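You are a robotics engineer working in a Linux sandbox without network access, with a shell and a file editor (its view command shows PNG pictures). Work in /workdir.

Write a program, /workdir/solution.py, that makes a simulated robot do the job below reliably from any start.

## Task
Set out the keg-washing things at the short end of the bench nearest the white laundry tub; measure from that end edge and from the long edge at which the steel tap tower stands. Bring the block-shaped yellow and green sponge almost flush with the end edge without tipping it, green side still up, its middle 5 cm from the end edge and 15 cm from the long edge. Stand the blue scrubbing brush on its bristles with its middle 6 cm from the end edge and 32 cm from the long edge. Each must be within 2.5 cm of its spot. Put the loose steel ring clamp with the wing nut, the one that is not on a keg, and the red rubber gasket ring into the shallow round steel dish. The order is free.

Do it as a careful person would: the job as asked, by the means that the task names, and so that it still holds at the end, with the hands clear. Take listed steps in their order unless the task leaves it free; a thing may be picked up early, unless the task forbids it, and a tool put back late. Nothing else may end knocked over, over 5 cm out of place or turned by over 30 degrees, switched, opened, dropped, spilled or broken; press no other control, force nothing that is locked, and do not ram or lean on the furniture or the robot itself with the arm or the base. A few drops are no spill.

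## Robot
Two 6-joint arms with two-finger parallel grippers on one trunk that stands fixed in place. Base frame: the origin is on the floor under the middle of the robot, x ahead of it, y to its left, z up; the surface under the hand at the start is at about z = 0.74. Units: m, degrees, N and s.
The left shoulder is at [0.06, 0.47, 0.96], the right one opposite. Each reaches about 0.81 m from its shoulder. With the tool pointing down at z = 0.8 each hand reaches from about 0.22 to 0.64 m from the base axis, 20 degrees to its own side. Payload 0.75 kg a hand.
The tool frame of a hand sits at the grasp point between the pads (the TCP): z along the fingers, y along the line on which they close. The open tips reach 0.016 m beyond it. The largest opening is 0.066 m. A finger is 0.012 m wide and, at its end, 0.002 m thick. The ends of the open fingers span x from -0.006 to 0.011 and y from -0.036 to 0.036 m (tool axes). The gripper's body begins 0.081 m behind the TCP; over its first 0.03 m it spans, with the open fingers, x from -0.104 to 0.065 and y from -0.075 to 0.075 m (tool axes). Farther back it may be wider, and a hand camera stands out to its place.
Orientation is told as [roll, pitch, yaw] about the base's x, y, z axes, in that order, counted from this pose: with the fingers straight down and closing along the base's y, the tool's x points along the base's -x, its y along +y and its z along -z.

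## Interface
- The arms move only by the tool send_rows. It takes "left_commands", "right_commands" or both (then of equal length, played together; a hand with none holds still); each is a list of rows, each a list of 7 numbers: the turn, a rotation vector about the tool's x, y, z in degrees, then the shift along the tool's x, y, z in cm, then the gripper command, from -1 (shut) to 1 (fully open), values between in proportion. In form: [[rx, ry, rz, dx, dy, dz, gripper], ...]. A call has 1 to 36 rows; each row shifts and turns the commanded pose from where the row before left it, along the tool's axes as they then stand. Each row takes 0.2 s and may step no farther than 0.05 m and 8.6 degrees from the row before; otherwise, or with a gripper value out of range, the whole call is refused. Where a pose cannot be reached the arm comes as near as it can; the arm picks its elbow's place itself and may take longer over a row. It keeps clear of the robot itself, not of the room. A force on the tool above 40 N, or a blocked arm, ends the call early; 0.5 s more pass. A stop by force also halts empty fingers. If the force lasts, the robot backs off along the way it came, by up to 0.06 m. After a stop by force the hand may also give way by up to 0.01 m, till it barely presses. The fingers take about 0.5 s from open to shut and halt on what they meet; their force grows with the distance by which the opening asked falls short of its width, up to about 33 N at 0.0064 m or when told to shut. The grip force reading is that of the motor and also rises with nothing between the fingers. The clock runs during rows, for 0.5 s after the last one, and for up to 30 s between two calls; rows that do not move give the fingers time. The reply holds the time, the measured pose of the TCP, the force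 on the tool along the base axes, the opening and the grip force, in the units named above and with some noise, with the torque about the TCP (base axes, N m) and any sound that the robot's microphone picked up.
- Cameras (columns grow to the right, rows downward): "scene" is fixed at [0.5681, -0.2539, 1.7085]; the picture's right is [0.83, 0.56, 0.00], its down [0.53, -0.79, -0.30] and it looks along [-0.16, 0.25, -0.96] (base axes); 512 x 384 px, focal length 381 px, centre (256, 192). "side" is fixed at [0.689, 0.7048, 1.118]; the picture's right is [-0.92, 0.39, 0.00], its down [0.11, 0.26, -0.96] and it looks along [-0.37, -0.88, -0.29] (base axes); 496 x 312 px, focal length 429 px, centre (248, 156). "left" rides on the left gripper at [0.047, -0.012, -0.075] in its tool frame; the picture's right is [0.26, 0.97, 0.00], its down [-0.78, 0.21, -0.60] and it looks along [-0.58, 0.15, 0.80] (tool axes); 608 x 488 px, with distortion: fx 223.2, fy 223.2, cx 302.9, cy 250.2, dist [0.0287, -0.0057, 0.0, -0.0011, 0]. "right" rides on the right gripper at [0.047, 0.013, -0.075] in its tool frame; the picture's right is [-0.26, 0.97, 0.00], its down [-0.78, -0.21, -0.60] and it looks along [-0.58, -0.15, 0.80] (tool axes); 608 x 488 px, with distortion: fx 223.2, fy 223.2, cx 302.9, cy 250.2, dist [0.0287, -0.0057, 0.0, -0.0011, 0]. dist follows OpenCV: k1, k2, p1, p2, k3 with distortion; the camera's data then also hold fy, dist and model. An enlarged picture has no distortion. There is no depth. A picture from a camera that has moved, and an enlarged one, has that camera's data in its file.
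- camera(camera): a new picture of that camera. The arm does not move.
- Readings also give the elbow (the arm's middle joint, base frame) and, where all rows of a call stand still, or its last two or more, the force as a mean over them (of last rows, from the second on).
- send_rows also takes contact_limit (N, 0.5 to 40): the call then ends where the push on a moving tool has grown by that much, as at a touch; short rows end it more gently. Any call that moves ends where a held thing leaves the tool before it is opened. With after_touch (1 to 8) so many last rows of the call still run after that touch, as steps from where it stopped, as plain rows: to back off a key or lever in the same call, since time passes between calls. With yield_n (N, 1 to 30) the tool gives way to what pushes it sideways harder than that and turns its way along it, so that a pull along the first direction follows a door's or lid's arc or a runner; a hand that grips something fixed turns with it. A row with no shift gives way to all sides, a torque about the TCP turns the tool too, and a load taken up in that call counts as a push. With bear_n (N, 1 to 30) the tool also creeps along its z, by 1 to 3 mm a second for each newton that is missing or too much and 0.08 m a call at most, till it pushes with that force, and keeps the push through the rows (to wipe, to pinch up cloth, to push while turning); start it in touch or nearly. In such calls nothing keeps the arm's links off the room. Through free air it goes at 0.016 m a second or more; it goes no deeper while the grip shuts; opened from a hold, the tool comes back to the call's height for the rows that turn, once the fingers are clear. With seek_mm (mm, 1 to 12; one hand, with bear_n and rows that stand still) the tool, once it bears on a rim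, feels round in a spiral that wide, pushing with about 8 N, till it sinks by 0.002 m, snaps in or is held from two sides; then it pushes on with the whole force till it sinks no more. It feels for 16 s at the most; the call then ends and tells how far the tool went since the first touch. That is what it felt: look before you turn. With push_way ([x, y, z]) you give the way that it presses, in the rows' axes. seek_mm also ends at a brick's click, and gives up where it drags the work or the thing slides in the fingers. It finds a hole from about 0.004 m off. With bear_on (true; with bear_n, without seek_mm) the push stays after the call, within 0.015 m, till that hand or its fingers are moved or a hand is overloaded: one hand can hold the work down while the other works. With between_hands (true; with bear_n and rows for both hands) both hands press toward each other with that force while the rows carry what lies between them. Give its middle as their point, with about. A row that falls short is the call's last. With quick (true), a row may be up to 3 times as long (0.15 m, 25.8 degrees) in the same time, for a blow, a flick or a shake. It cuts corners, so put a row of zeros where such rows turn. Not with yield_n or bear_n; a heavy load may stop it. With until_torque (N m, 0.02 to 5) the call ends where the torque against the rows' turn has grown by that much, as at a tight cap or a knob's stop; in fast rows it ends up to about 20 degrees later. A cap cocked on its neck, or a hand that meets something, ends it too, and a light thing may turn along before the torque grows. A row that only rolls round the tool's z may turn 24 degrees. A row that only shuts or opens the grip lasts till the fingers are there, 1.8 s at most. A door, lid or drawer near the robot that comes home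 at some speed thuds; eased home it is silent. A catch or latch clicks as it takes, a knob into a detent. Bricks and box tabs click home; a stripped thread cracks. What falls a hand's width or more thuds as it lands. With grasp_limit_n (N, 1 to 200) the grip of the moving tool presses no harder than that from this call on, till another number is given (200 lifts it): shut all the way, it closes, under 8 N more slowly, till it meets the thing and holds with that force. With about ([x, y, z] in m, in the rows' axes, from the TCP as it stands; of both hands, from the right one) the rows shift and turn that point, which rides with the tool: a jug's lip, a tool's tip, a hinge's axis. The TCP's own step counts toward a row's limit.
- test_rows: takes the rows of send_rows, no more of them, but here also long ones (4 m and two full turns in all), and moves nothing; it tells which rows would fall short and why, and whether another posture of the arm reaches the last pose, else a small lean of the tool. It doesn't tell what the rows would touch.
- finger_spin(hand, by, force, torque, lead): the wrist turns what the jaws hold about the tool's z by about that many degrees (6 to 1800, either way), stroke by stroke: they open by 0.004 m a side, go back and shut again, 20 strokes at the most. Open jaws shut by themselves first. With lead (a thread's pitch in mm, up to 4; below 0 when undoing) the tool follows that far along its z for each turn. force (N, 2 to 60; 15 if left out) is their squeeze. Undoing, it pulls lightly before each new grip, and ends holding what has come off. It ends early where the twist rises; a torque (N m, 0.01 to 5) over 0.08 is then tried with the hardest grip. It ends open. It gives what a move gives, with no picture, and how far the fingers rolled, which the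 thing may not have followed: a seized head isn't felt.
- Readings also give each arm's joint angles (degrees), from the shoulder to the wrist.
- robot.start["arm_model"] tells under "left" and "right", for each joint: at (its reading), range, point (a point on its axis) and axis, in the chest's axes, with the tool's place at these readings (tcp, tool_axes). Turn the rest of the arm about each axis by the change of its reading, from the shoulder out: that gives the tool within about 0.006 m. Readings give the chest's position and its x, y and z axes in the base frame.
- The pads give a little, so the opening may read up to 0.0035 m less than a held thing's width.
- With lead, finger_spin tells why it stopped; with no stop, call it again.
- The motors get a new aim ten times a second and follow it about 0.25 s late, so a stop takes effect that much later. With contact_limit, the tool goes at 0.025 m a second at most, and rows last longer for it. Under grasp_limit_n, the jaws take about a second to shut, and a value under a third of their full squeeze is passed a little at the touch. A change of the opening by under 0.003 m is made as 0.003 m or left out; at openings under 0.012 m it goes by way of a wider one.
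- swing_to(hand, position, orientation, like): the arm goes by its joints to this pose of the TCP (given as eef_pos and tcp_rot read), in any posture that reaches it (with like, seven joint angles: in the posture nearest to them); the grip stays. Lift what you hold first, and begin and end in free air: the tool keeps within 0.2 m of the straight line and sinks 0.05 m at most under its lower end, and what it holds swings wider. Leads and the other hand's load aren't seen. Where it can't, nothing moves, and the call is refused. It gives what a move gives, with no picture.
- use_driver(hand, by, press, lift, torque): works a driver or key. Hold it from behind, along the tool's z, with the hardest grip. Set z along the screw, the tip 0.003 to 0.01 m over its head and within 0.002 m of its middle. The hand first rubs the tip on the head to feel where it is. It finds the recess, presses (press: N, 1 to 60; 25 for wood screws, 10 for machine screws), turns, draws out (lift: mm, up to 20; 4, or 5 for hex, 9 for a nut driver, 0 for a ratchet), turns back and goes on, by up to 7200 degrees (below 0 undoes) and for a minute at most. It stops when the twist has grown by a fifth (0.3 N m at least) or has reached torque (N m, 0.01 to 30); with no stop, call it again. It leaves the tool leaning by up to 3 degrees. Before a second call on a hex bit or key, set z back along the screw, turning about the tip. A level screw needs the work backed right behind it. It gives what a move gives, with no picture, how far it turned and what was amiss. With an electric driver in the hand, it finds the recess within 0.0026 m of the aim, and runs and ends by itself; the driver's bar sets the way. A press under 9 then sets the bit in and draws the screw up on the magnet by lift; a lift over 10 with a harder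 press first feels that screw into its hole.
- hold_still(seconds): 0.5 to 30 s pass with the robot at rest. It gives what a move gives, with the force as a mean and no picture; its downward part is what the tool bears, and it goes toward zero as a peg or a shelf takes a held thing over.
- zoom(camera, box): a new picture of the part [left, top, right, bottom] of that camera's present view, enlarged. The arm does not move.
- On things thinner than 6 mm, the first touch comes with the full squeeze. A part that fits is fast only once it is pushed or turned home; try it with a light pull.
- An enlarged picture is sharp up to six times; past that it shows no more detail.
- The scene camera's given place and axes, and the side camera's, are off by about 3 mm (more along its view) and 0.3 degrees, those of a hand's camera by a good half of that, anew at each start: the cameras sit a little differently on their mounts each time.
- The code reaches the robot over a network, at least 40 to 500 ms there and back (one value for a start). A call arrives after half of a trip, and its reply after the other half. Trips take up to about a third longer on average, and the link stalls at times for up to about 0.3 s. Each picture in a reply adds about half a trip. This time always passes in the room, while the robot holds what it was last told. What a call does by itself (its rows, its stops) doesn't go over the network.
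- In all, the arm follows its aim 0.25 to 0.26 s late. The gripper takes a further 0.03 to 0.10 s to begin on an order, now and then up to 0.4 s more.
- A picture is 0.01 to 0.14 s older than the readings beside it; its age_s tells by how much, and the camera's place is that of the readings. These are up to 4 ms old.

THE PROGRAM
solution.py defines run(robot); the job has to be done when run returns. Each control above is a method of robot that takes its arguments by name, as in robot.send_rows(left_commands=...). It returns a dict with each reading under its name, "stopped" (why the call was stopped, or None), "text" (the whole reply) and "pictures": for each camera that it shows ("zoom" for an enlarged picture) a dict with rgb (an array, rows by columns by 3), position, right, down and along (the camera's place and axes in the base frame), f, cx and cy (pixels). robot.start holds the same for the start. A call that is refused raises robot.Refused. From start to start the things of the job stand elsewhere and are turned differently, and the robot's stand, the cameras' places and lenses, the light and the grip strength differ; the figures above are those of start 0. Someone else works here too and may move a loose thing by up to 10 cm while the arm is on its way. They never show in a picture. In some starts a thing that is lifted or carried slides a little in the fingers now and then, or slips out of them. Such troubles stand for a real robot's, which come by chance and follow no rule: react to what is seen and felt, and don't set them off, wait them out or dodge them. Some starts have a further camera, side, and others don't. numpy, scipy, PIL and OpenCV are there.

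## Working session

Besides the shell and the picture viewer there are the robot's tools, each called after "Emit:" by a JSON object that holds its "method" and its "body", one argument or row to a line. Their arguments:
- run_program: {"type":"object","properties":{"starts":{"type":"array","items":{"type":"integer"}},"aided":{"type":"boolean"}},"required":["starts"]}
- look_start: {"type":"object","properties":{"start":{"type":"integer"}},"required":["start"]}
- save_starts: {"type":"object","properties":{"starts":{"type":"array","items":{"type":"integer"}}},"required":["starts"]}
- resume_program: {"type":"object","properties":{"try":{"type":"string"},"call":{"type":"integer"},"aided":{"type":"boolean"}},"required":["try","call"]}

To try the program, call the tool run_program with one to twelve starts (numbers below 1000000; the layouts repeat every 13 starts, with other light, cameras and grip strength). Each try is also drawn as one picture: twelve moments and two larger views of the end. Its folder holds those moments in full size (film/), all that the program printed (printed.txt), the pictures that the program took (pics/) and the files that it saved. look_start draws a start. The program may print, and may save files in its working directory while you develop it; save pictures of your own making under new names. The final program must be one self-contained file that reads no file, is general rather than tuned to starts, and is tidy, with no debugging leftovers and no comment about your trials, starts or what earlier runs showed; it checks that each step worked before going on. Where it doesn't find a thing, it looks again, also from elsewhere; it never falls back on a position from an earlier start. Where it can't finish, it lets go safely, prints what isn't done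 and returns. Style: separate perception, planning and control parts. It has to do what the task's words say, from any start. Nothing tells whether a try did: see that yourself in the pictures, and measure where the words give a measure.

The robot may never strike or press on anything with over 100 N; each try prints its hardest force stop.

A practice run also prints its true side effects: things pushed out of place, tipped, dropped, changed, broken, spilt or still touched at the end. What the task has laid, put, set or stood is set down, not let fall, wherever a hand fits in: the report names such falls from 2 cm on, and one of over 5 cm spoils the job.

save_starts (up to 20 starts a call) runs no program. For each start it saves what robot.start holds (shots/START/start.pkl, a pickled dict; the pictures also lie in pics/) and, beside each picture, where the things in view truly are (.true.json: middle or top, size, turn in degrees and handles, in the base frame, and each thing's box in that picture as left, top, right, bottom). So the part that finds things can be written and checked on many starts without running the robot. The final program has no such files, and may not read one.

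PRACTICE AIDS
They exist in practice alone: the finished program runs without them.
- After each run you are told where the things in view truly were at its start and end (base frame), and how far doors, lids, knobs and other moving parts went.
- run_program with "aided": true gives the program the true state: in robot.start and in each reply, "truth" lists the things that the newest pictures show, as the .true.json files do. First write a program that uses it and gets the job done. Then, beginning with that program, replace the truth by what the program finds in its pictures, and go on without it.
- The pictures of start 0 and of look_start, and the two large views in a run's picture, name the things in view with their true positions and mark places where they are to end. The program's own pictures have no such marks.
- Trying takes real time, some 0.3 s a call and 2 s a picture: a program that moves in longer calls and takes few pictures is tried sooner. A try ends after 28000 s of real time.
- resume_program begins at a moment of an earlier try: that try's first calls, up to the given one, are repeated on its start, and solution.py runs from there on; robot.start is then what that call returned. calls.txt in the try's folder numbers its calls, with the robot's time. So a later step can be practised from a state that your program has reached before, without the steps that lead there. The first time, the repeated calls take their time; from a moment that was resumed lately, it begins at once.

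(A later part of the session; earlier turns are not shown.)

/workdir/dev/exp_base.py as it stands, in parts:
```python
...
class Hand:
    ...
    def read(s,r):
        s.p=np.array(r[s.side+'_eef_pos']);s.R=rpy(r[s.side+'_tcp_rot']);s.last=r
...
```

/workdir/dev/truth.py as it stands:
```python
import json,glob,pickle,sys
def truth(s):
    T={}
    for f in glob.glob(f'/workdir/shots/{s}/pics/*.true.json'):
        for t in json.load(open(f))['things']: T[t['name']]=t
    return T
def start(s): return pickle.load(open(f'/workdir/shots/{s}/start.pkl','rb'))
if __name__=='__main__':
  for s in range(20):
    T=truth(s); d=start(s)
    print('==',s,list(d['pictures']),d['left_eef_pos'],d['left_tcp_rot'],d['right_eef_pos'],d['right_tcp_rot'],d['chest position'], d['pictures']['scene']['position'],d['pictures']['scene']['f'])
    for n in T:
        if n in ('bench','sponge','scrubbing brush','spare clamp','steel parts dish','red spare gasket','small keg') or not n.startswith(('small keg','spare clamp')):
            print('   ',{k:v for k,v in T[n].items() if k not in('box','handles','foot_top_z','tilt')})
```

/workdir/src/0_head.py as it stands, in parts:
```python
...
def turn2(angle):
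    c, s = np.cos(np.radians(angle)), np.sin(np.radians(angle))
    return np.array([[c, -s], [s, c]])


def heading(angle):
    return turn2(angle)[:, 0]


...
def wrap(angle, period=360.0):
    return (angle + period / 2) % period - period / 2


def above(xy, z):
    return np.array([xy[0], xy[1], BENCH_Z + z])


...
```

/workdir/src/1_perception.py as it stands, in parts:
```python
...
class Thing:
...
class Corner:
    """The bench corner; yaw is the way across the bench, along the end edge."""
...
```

View /tmp/a.png

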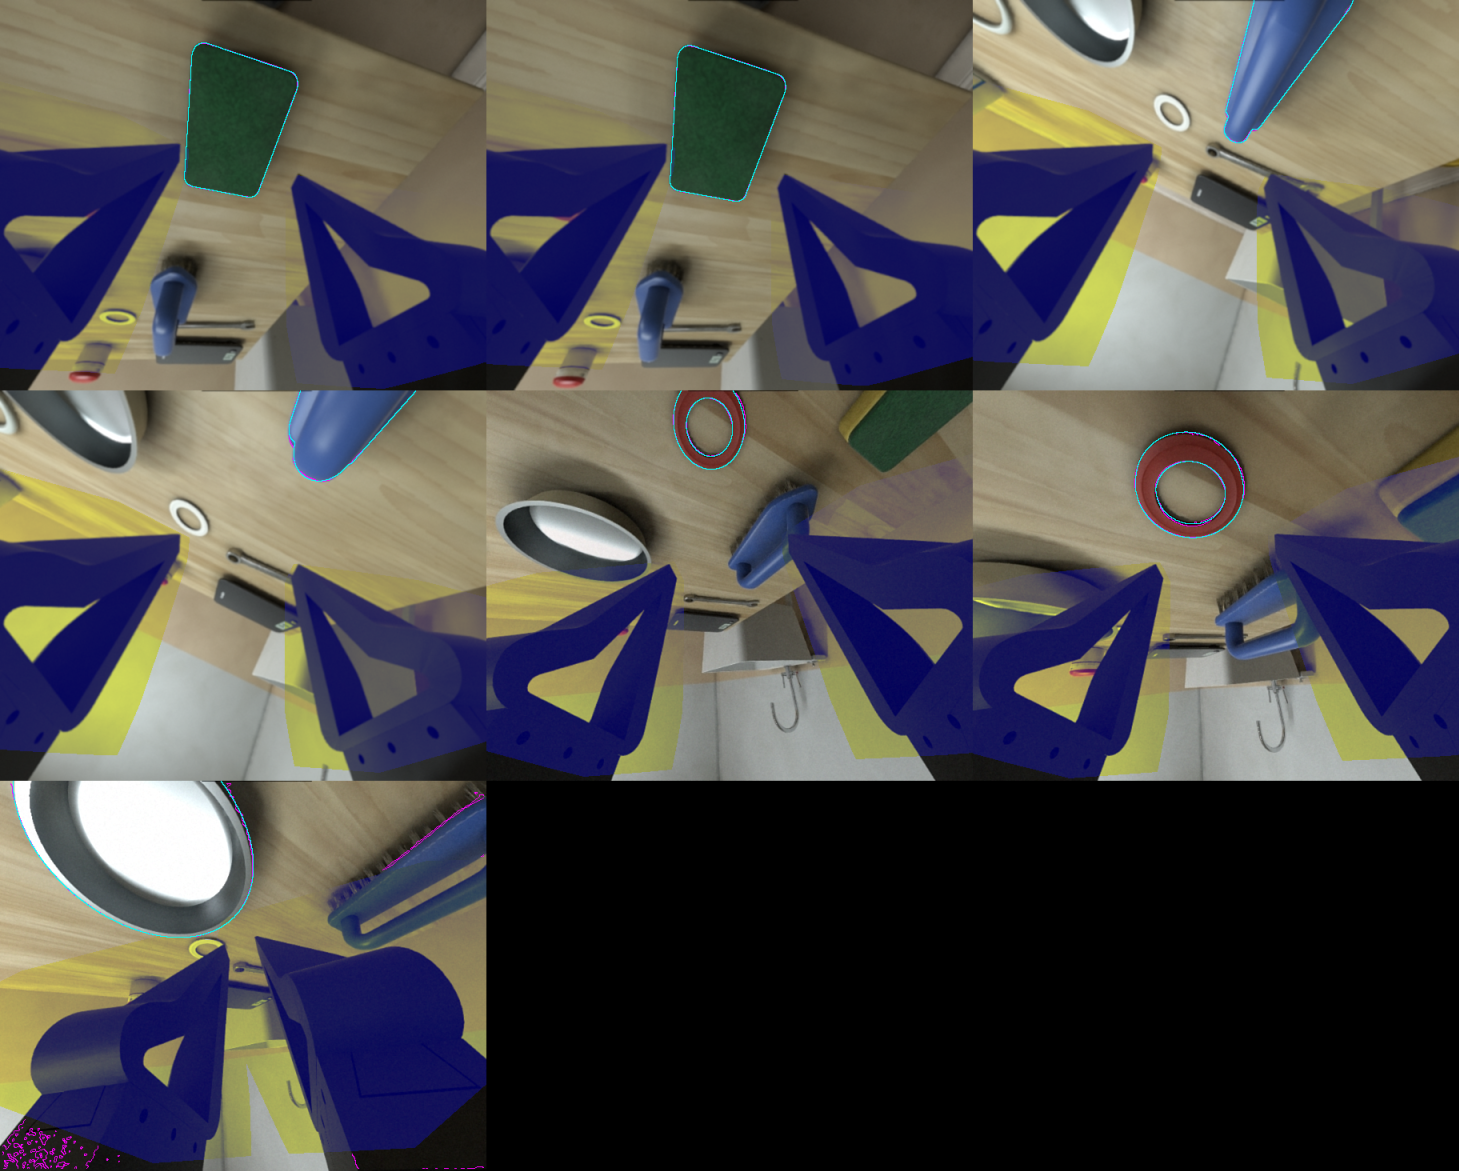

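```bash
cd /workdir; cat > src/2_planning.py <<'E'
# --------------------------------------------------------------------------------------------------
# Planning. A pose is [x, y, z, yaw, lean, roll]: the fingers close across the yaw direction, their
# tips lean forward along it, and roll turns the hand about it.
# --------------------------------------------------------------------------------------------------

PARK = {"left": np.array([0.24, 0.47, 1.05, 0, 0, 0]), "right": np.array([0.15, -0.17, 1.05, 0, 0, 0])}
THING_HEIGHT = {"sponge": 0.032, "brush": 0.084, "clamp": 0.019, "gasket": 0.005, "dish": 0.04}
SPONGE_HALF = np.array([0.048, 0.0325])
HANDLE_Z = 0.073
DISH_FLOOR = 0.004
FINGER_TAPER = 22.0


@dataclass
class Block:
    """An upright, rounded box that the robot keeps clear of."""
    xy: np.ndarray
    top: float
    half: tuple = (0.0, 0.0)
    rounding: float = 0.0
    yaw: float = 0.0
    margin: float = 0.003

    def level_distance(self, xy):
        excess = np.abs((xy - self.xy) @ turn2(self.yaw)) - self.half
        return np.linalg.norm(np.maximum(excess, 0), axis=-1) + np.minimum(excess.max(axis=-1), 0) - self.rounding

    def distance(self, points):
        level, over = self.level_distance(points[..., :2]), points[..., 2] - BENCH_Z - self.top
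        outside = np.hypot(np.maximum(level, 0), np.maximum(over, 0))
        return outside + np.minimum(np.maximum(level, over), 0) - self.margin


@dataclass
class DishWall:
    xy: np.ndarray

    def distance(self, points):
        radius, z = np.linalg.norm(points[..., :2] - self.xy, axis=-1), points[..., 2] - BENCH_Z
        z_wall = np.clip(z, 0, 0.038)
        return np.hypot(radius - 0.065 - 0.24 * z_wall, z - z_wall) + 0.004


def blocks_of(name, thing):
    def at(u, v=0.0):
        return thing.xy + turn2(thing.yaw) @ (u, v)

    margin = 0.003 + thing.doubt
    if name == "keg":
        return [Block(thing.xy, KEG_HEIGHT, rounding=KEG_RADIUS, margin=margin + 0.009),
                Block(thing.xy, KEG_HEIGHT + 0.16, rounding=0.06, margin=margin + 0.009)]
    parts = {"sponge": [(at(0), 0.032, SPONGE_HALF - 0.008, 0.008)],
             "brush": [(at(0.01), 0.04, (0.055, 0.008), 0.02), (at(-0.06), 0.04, (0, 0), 0.021),
                       (at(0.007), 0.084, (0.055, 0), 0.013)],
             "clamp": [(at(0), 0.017, (0, 0), 0.0385), (at(0.046, 0.016), 0.019, (0.006, 0.028), 0.005),
                       (at(-0.046), 0.017, (0, 0), 0.009)],
             "gasket": [(at(0), 0.005, (0, 0), 0.0315)],
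             "dish": [(at(0), 0.04, (0, 0), 0.076)]}[name]
    return [Block(*part, yaw=thing.yaw, margin=margin) for part in parts]


def obstacles(things, without=()):
    platform = Block(np.array([-0.03, 0.0]), 0.093, half=(0.21, 0.61), margin=0.004)
    return [platform] + [b for name, t in things.items() if name not in without for b in blocks_of(name, t)]


def balls_of(name, thing):
    """Balls (x, y, z, radius) that stand for a thing while it is carried."""
    def ring(radius):
        return [(*(radius * heading(a)), 0.006, 0.006) for a in range(0, 360, 30)]

    local = {"gasket": ring(0.026),
             "clamp": ring(0.033) + [(-0.047, 0, 0.008, 0.008), (0.05, -0.012, 0.008, 0.008),
                                     (0.05, 0.015, 0.008, 0.008), (0.046, 0.04, 0.009, 0.009)],
             "brush": [(u, v, 0.012, 0.012) for u in np.linspace(-0.045, 0.07, 6) for v in (-0.017, 0.017)]
             + [(-0.07, 0, 0.012, 0.012)]}[name]
    return np.array([(*above(thing.xy + turn2(thing.yaw) @ (u, v), z), r) for u, v, z, r in local])


def tool_axes(poses):
    poses = np.asarray(poses, float)
    angles = np.stack([poses[..., 3], poses[..., 5], -poses[..., 4]], -1)
    turns = Rotation.from_euler("ZXY", angles.reshape(-1, 3), degrees=True).as_matrix()
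    return turns.reshape(poses.shape[:-1] + (3, 3)) @ TOOL_DOWN


def pose_at_tips(xy, z, yaw, lean, roll=0.0):
    """The pose that has the lowest point of the shut fingertips at xy and this height."""
    axes = tool_axes([0, 0, 0, yaw, lean, roll])
    return np.array([*(above(xy, z + 0.003 * abs(axes[2, 0])) - TIP_BEYOND_TCP * axes[:, 2]), yaw, lean, roll])


def shifted(pose, offset):
    return np.concatenate([pose[:3] + offset, pose[3:]])


def raised(pose, by):
    return shifted(pose, by * UP)


def backed_off(pose, by):
    return shifted(pose, -by * tool_axes(pose)[:, 2])


def hand_balls(opening):
    balls = [(0.052, 0, -0.08, 0.02), (-0.055, 0, -0.12, 0.024), (-0.088, 0, -0.118, 0.032),
             (0, 0, -0.125, 0.04), (0, 0, -0.165, 0.04)]
    balls += [(x, y, -0.086, 0.022) for x in (-0.01, 0.01) for y in (-0.056, -0.028, 0, 0.028, 0.056)]
    finger = [(0, 0.002, 0.011, 0.005), (0, 0.004, -0.002, 0.009), (-0.008, 0.008, -0.02, 0.01),
              (0.008, 0.008, -0.02, 0.01), (-0.018, 0.012, -0.046, 0.014), (0.018, 0.012, -0.046, 0.014)]
    balls += [(x, side * (opening / 2 + y), z, r) for side in (-1, 1) for x, y, z, r in finger]
    return np.array(balls)


def in_hand(balls, pose):
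    return np.column_stack([(balls[:, :3] - pose[:3]) @ tool_axes(pose), balls[:, 3]])


def densify(poses, step=0.02, turn=6.0):
    dense = [poses[0]]
    for a, b in zip(poses, poses[1:]):
        count = np.ceil(max(np.linalg.norm((b - a)[:3]) / step, np.linalg.norm((b - a)[3:]) / turn, 1))
        dense.extend(np.linspace(a, b, int(count) + 1)[1:])
    return np.array(dense)


def soft_limit(value, easy, hard):
    """0 up to the easy value, rising to 4 at the hard one, and endless beyond it."""
    share = np.maximum((value - easy) / (hard - easy), 0)
    return np.where(share > 1, np.inf, 4 * share ** 2)


class Arm:
    """The reach and the bulk of one arm, from the robot's own model."""

    def __init__(self, side, start):
        model = start["arm_model"][side]
        points = np.array(start["chest position"]) + np.array(model["point"])
        self.side = side
        self.shoulder, elbow, wrist = points[1], points[3], points[5]
        self.upper, self.fore = np.linalg.norm(elbow - self.shoulder), np.linalg.norm(wrist - elbow)
        self.hand = np.linalg.norm(np.subtract(model["tcp"], model["point"][5]))
        rise = np.degrees(np.arcsin((elbow - self.shoulder)[2] / self.upper))
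        if (elbow - self.shoulder)[:2] @ (wrist - self.shoulder)[:2] < 0:
            rise = 180 - rise
        self.lowest_rise = rise + model["at"][1] - model["range"][1][1]

    def strain(self, poses, opening, around, held=None):
        """How awkward each pose is for the joints and how near to obstacles; endless if it can't be."""
        poses = np.atleast_2d(poses)
        axes = tool_axes(poses)
        wrist = poses[:, :3] - self.hand * axes[..., 2]
        span = wrist - self.shoulder
        length, level = np.linalg.norm(span, axis=1), np.linalg.norm(span[:, :2], axis=1)
        outward = span * (1, 1, 0) / level[:, None]
        cosine = (self.upper ** 2 + length ** 2 - self.fore ** 2) / (2 * self.upper * length)
        rise = np.arctan2(span[:, 2], level) + np.arccos(np.clip(cosine, -1, 1))
        elbow = self.shoulder + self.upper * (np.cos(rise)[:, None] * outward + np.sin(rise)[:, None] * UP)
        forearm = (wrist - elbow) / np.linalg.norm(wrist - elbow, axis=1, keepdims=True)
        hinge = np.cross(forearm, axes[..., 2])
        hinge /= np.linalg.norm(hinge, axis=1, keepdims=True) + 1e-9

        def angle(a, b):
            return np.degrees(np.arccos(np.clip((a * b).sum(axis=1), -1, 1)))

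        full = self.upper + self.fore
        bend = angle(forearm, axes[..., 2])
        cost = (soft_limit(length, full - 0.045, full - 0.015) + soft_limit(bend, 110, 123)
                + soft_limit(bend, 30, 12) + soft_limit(angle(hinge, np.cross(UP, outward)), 50, 120)
                + soft_limit(angle(hinge, axes[..., 1]), 135, 165)
                + soft_limit(np.degrees(rise) - self.lowest_rise, 6, 1.5))

        balls = hand_balls(opening) if held is None else np.vstack([hand_balls(opening), held])
        share = np.linspace(0, 1, 8)[None, :, None]
        links = [wrist[:, None] + share * (elbow - wrist)[:, None],
                 elbow[:, None] + share[:, :5] * (self.shoulder - elbow)[:, None]]
        centres = np.concatenate([poses[:, None, :3] + balls[:, :3] @ axes.transpose(0, 2, 1)] + links, axis=1)
        radii = np.concatenate([balls[:, 3], np.full(13, 0.04)])
        for thing in around:
            gap = (thing.distance(centres) - radii).min(axis=1)
            cost += soft_limit(gap, 0.03 if getattr(thing, "top", 0) > 0.2 else 0.012, 0.0)
        return cost

    def way_strain(self, poses, opening, around, held=None):
        return float(self.strain(densify(poses), opening, around, held).max())

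    def free_way(self, start, end, opening, around):
        """Waypoints after start, up to end, for an empty hand well above the bench."""
        sign = 1 if self.side == "left" else -1
        middle = (start + end) / 2
        over = np.concatenate([end[:2], [max(start[2], end[2])], end[3:]])
        lifted = np.concatenate([start[:2], [max(start[2], end[2])], start[3:]])
        vias = [[], [raised(middle, 0.05)], [over], [lifted]]
        for x, y, z in ((0.3, 0.12 * sign, 1.0), (0.28, 0.02 * sign, 1.0), (0.4, 0.1 * sign, 1.05)):
            vias += [[np.concatenate([(x, y, z), pose[3:]])] for pose in (middle, start, end)]
        costs = [self.way_strain([start, *via, end], opening, around) + 0.05 * k for k, via in enumerate(vias)]
        best = int(np.argmin(costs))
        return vias[best] + [end] if np.isfinite(costs[best]) else None

    def facing(self, yaw):
        """The same yaw, counted so that the wrist need not pass its end stop."""
        middle = -45.0 if self.side == "left" else 45.0
        return middle + wrap(yaw - middle)


@dataclass
class Move:
    """One handling of one thing: come in, take hold or touch, go along the route, and leave."""
    name: str
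    arm: Arm
    opening: float
    way_in: list           # from the parking pose to the first look
    hover: np.ndarray      # the last look, just clear of the thing
    begin: np.ndarray
    route: list            # from just after begin to just before end
    end: np.ndarray
    leave: list            # from just after end back to the parking pose
    cost: float = 0.0


def look_pose(hover):
    return raised(backed_off(hover, 0.04), 0.03)


def complete_move(name, arm, opening, hover, begin, route, end, clear, around):
    """Add the ways in and out, if there are any."""
    way_in = arm.free_way(PARK[arm.side], look_pose(hover), opening, around)
    way_out = arm.free_way(look_pose(clear), PARK[arm.side], opening, around)
    if way_in and way_out:
        return Move(name, arm, opening, way_in, hover, begin, route, end, [clear, look_pose(clear)] + way_out)
    return None


def stand_strain(arm, poses, rise, opening, around, held=None):
    """The strain at working poses, at the hover above each, and at the look from there."""
    poses = np.array(poses)
    hovers = poses + np.array([0, 0, rise, 0, 0, 0])
    looks = np.array([look_pose(h) for h in hovers])
    return np.max([arm.strain(p, opening, around, held) for p in (poses, hovers, looks)], axis=0)


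def carry_route(arm, begin, end, end_rise, opening, around, held):
    """The lowest clear way for a carried thing, from above begin to above end."""
    last = raised(end, end_rise)
    across = turn2(90) @ (end - begin)[:2] / (np.linalg.norm((end - begin)[:2]) + 1e-6)
    options = []
    for rise in (0.018, 0.035, 0.055, 0.1):
        first = raised(begin, rise)
        top = np.concatenate([last[:2], [max(first[2], last[2])], last[3:]])
        for share, aside in product((0.5, 0.25, 0.75, 0.0), (0.0, 0.04, -0.04, 0.08, -0.08)):
            via = shifted(first + share * (top - first), (*(aside * across), 0))
            for z in {first[2], top[2]}:
                route = [first, np.concatenate([via[:2], [z], via[3:]]), top, last]
                options.append((20 * rise + 8 * abs(aside) + 8 * (z - first[2]) + abs(share - 0.5), route))
    best = (np.inf, None)
    for cost, route in sorted(options, key=lambda o: o[0]):
        if cost < best[0]:
            best = min(best, (cost + arm.way_strain(route, opening, around, held), route), key=lambda o: o[0])
    return best[1]


RING = {"gasket": dict(wall=0.026, opening=0.036, tips=0.0, tilt=25),
        "clamp": dict(wall=0.033, opening=0.04, tips=0.004, tilt=15)}
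CLAMP_MIDDLE = np.array([0.007, 0.012])   # the centre of the smallest circle around it


def plan_ring(name, things, arms, avoid=()):
    """Take a ring by its wall, one finger in the hole, and lay it in the dish."""
    ring, dish, spec = things[name], things["dish"], RING[name]
    opening = spec["opening"]
    at_ring = obstacles(things, (name,)) + (blocks_of(name, ring)[1:] if name == "clamp" else [])
    at_dish = obstacles(things, RING.keys() | {"dish"}) + [DishWall(dish.xy)]
    on_way = obstacles(things, (name,))
    angles = (70, 85, 100, 115, -70, -85, -100, -115) if name == "clamp" else range(0, 360, 15)
    leans, yaws = (0, 10, 20, 28, 36, 44, 52), range(-180, 180, 15)
    options = []
    for arm in arms:
        grips = list(product(angles, (-1, 1), leans))
        picks = [pose_at_tips(ring.xy + spec["wall"] * heading(ring.yaw + angle), spec["tips"],
                              arm.facing(ring.yaw + angle + 90 * side), lean) for angle, side, lean in grips]
        pick_costs = stand_strain(arm, picks, 0.035, opening, at_ring)
        places = {}
        for (angle, side, lean), pick, pick_cost in zip(grips, picks, pick_costs):
            if not np.isfinite(pick_cost):
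                continue
            key = (angle if name == "clamp" else 0, side)
            if key not in places:
                grip = spec["wall"] * heading(angle) - CLAMP_MIDDLE if name == "clamp" else 0.008 * heading(angle)
                poses = [pose_at_tips(dish.xy + turn2(yaw - angle - 90 * side) @ grip, DISH_FLOOR + spec["tips"],
                                      arm.facing(yaw), tilt) for yaw, tilt in product(yaws, leans)]
                places[key] = np.array(poses), stand_strain(arm, poses, 0.055, 0.022, at_dish)
            poses, costs = places[key]
            tilt = np.abs(poses[:, 4] - lean)
            costs = (pick_cost + costs + soft_limit(tilt, -0.01, spec["tilt"] + 2) + lean / 50
                     + np.abs(poses[:, 3] - pick[3]) / 150 + np.abs(pick[3] - arm.facing(0)) / 400)
            costs += sum(2.0 for side_used, yaw in avoid if side_used == arm.side and abs(wrap(yaw - pick[3])) < 12)
            options += [(costs[k], arm, pick, poses[k]) for k in np.argsort(costs)[:2] if np.isfinite(costs[k])]
    for cost, arm, pick, place in sorted(options, key=lambda o: o[0])[:25]:
        route = carry_route(arm, pick, place, 0.052, 0.012, on_way, in_hand(balls_of(name, ring), pick))
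        move = route and complete_move(name, arm, opening, raised(pick, 0.035), pick, route, place,
                                       raised(place, 0.055), obstacles(things))
        if move:
            return replace(move, cost=cost)
    return None


def plan_brush(things, arms, target, avoid=()):
    """Take the brush by the middle of its handle and stand it on the target."""
    brush, opening = things["brush"], 0.06
    around = obstacles(things, ("brush",))
    swing = wrap(target.yaw - brush.yaw, 180.0)
    options = []
    for arm in arms:
        grips = list(product((0.006, -0.008, 0.02), (0, 180), range(-15, 51, 5), range(-30, 31, 5)))
        picks = np.array([[*above(brush.xy + u * heading(brush.yaw), HANDLE_Z), arm.facing(brush.yaw + flip),
                           lean, roll] for u, flip, lean, roll in grips])
        places = np.array([[*above(target.xy + u * heading(brush.yaw + swing), HANDLE_Z), pick[3] + swing,
                            *pick[4:]] for (u, *_), pick in zip(grips, picks)])
        costs = (stand_strain(arm, picks, 0.04, opening, around) + stand_strain(arm, places, 0.04, opening, around)
                 + (picks[:, 4] / 35) ** 2 + (picks[:, 5] / 14) ** 2
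                 + np.array([60 * abs(g[0] - 0.006) for g in grips]))
        options += [(costs[k], arm, picks[k], places[k]) for k in np.argsort(costs)[:12] if np.isfinite(costs[k])]
    for cost, arm, pick, place in sorted(options, key=lambda o: o[0]):
        held = in_hand(balls_of("brush", brush), pick)
        if not np.isfinite(arm.strain(place, opening, around, held)[0]):
            continue
        route = carry_route(arm, pick, place, 0.018, 0.026, around, held)
        move = route and complete_move("brush", arm, opening, raised(pick, 0.04), pick, route, place,
                                       raised(place, 0.045), obstacles(things))
        if move:
            return replace(move, cost=cost)
    return None


E
cat > dev/t_plan.py <<'E'
import sys,time,glob; sys.path.insert(0,'/workdir/dev')
from truth import *
exec(''.join(open(f'/workdir/src/{f}.py').read() for f in ('0_head','1_perception','2_planning')))
N={'sponge':'sponge','brush':'scrubbing brush','clamp':'spare clamp','gasket':'red spare gasket','dish':'steel parts dish'}
def world(s):
    T=truth(s%13); c=Corner(np.array(T['bench']['top'][:2])+(-0.28,0.75),0.0); W={'keg':Thing(c.xy+(0.16,-0.705))}
    for n in N:
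        tr=T[N[n]]; p=np.array(tr['centre'][:2])
        if n=='clamp': p=p+turn2(tr['yaw'])@(0,0.016)
        W[n]=Thing(p,tr['yaw'] if n=='clamp' else 0.0)
    return W,c
def show(m,t):
    if m is None: return 'NONE'
    return f"{m.arm.side[0]} {m.cost:.1f} {m.begin[3:].round().astype(int)}->{m.end[3:].round().astype(int)} h{m.route[0][2]-m.begin[2]:.3f} v{len(m.way_in)}{len(m.leave)-2} {time.time()-t:.1f}s"
if __name__=='__main__':
  for s in range(13):
    W,c=world(s); arms=[Arm(x,start(s)) for x in ('left','right')]; out=f'{s:2d}'
    t=time.time(); out+=' G '+show(plan_ring('gasket',W,arms),t); del W['gasket']
    t=time.time(); out+=' | C '+show(plan_ring('clamp',W,arms),t); del W['clamp']
    t=time.time(); out+=' | B '+show(plan_brush(W,arms,Thing(c.place(*SPOTS['brush']),0.0)),t)
    print(out)
E
python3 dev/t_plan.py
```

```text
 0 G r 0.7 [-15  28   0]->[ 0 28  0] h0.018 v11 0.3s | C r 4.4 [-12  20   0]->[45 20  0] h0.018 v11 0.5s | B l 2.7 [ 0 45 -5]->[ 0 45 -5] h0.018 v11 0.6s
 1 G r 0.8 [ 0 28  0]->[15 28  0] h0.018 v11 0.4s | C r 1.9 [-13  20   0]->[ 0 28  0] h0.018 v11 0.8s | B l 0.8 [ 0 30  0]->[ 0 30  0] h0.018 v11 0.5s
 2 G r 0.6 [15 28  0]->[15 28  0] h0.018 v11 0.3s | C r 2.9 [11 20  0]->[15 28  0] h0.018 v11 0.6s | B l 0.6 [ 0 25 -5]->[ 0 25 -5] h0.018 v11 0.5s
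 3 G r 0.4 [-15  20   0]->[-15  20   0] h0.035 v11 0.3s | C r 1.5 [66 10  0]->[15 10  0] h0.018 v11 0.4s | B l 0.5 [ 0 20 -5]->[ 0 20 -5] h0.018 v11 0.5s
 4 G r 2.1 [-30  36   0]->[-30  36   0] h0.018 v11 0.3s | C r 2.9 [-12  28   0]->[-15  28   0] h0.018 v11 0.5s | B l 2.1 [ 0 40  0]->[ 0 40  0] h0.018 v11 0.5s
 5 G r 1.9 [15 28  0]->[15 36  0] h0.018 v11 0.3s | C r 3.4 [161  20   0]->[30 28  0] h0.018 v11 0.8s | B l 3.2 [ 0 45  0]->[ 0 45  0] h0.018 v11 0.5s
 6 G r 1.6 [-30  28   0]->[-45  28   0] h0.018 v11 0.4s | C r 3.6 [-76  20   0]->[-60  28   0] h0.018 v11 0.6s | B l 1.7 [ 0 40  0]->[ 0 40  0] h0.018 v11 0.5s
 7 G r 1.1 [ 0 28  0]->[15 28  0] h0.018 v11 0.3s | C r 3.6 [-16  20   0]->[45 28  0] h0.018 v11 0.5s | B l 0.2 [ 0 15  0]->[ 0 15  0] h0.018 v11 0.4s
 8 G l 0.7 [-30  28   0]->[-30  28   0] h0.018 v11 0.3s | C l 10.2 [-37  28   0]->[ 0 20  0] h0.018 v11 0.5s | B l 0.6 [ 0 25 -5]->[ 0 25 -5] h0.018 v11 0.4s
 9 G r 0.6 [-15  28   0]->[-15  28   0] h0.035 v11 0.3s | C r 1.4 [83 20  0]->[ 0 20  0] h0.018 v11 0.4s | B l 2.7 [ 0 45 -5]->[ 0 45 -5] h0.018 v11 0.4s
10 G r 3.9 [15 36  0]->[15 36  0] h0.018 v11 0.5s | C r 9.5 [11 28  0]->[30 36  0] h0.018 v11 0.5s | B l 0.3 [ 0 20  0]->[ 0 20  0] h0.018 v11 0.4s
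11 G r 0.6 [ 0 28  0]->[ 0 28  0] h0.018 v11 0.3s | C r 3.4 [74 20  0]->[30 20  0] h0.055 v11 0.4s | B l 2.1 [ 0 40  0]->[ 0 40  0] h0.018 v11 0.4s
12 G r 2.2 [-15  36   0]->[-15  36   0] h0.018 v11 0.3s | C r 8.0 [12 20  0]->[15 28  0] h0.018 v11 0.4s | B l 3.9 [ 0 45  0]->[ 0 45  0] h0.018 v11 0.4s
```

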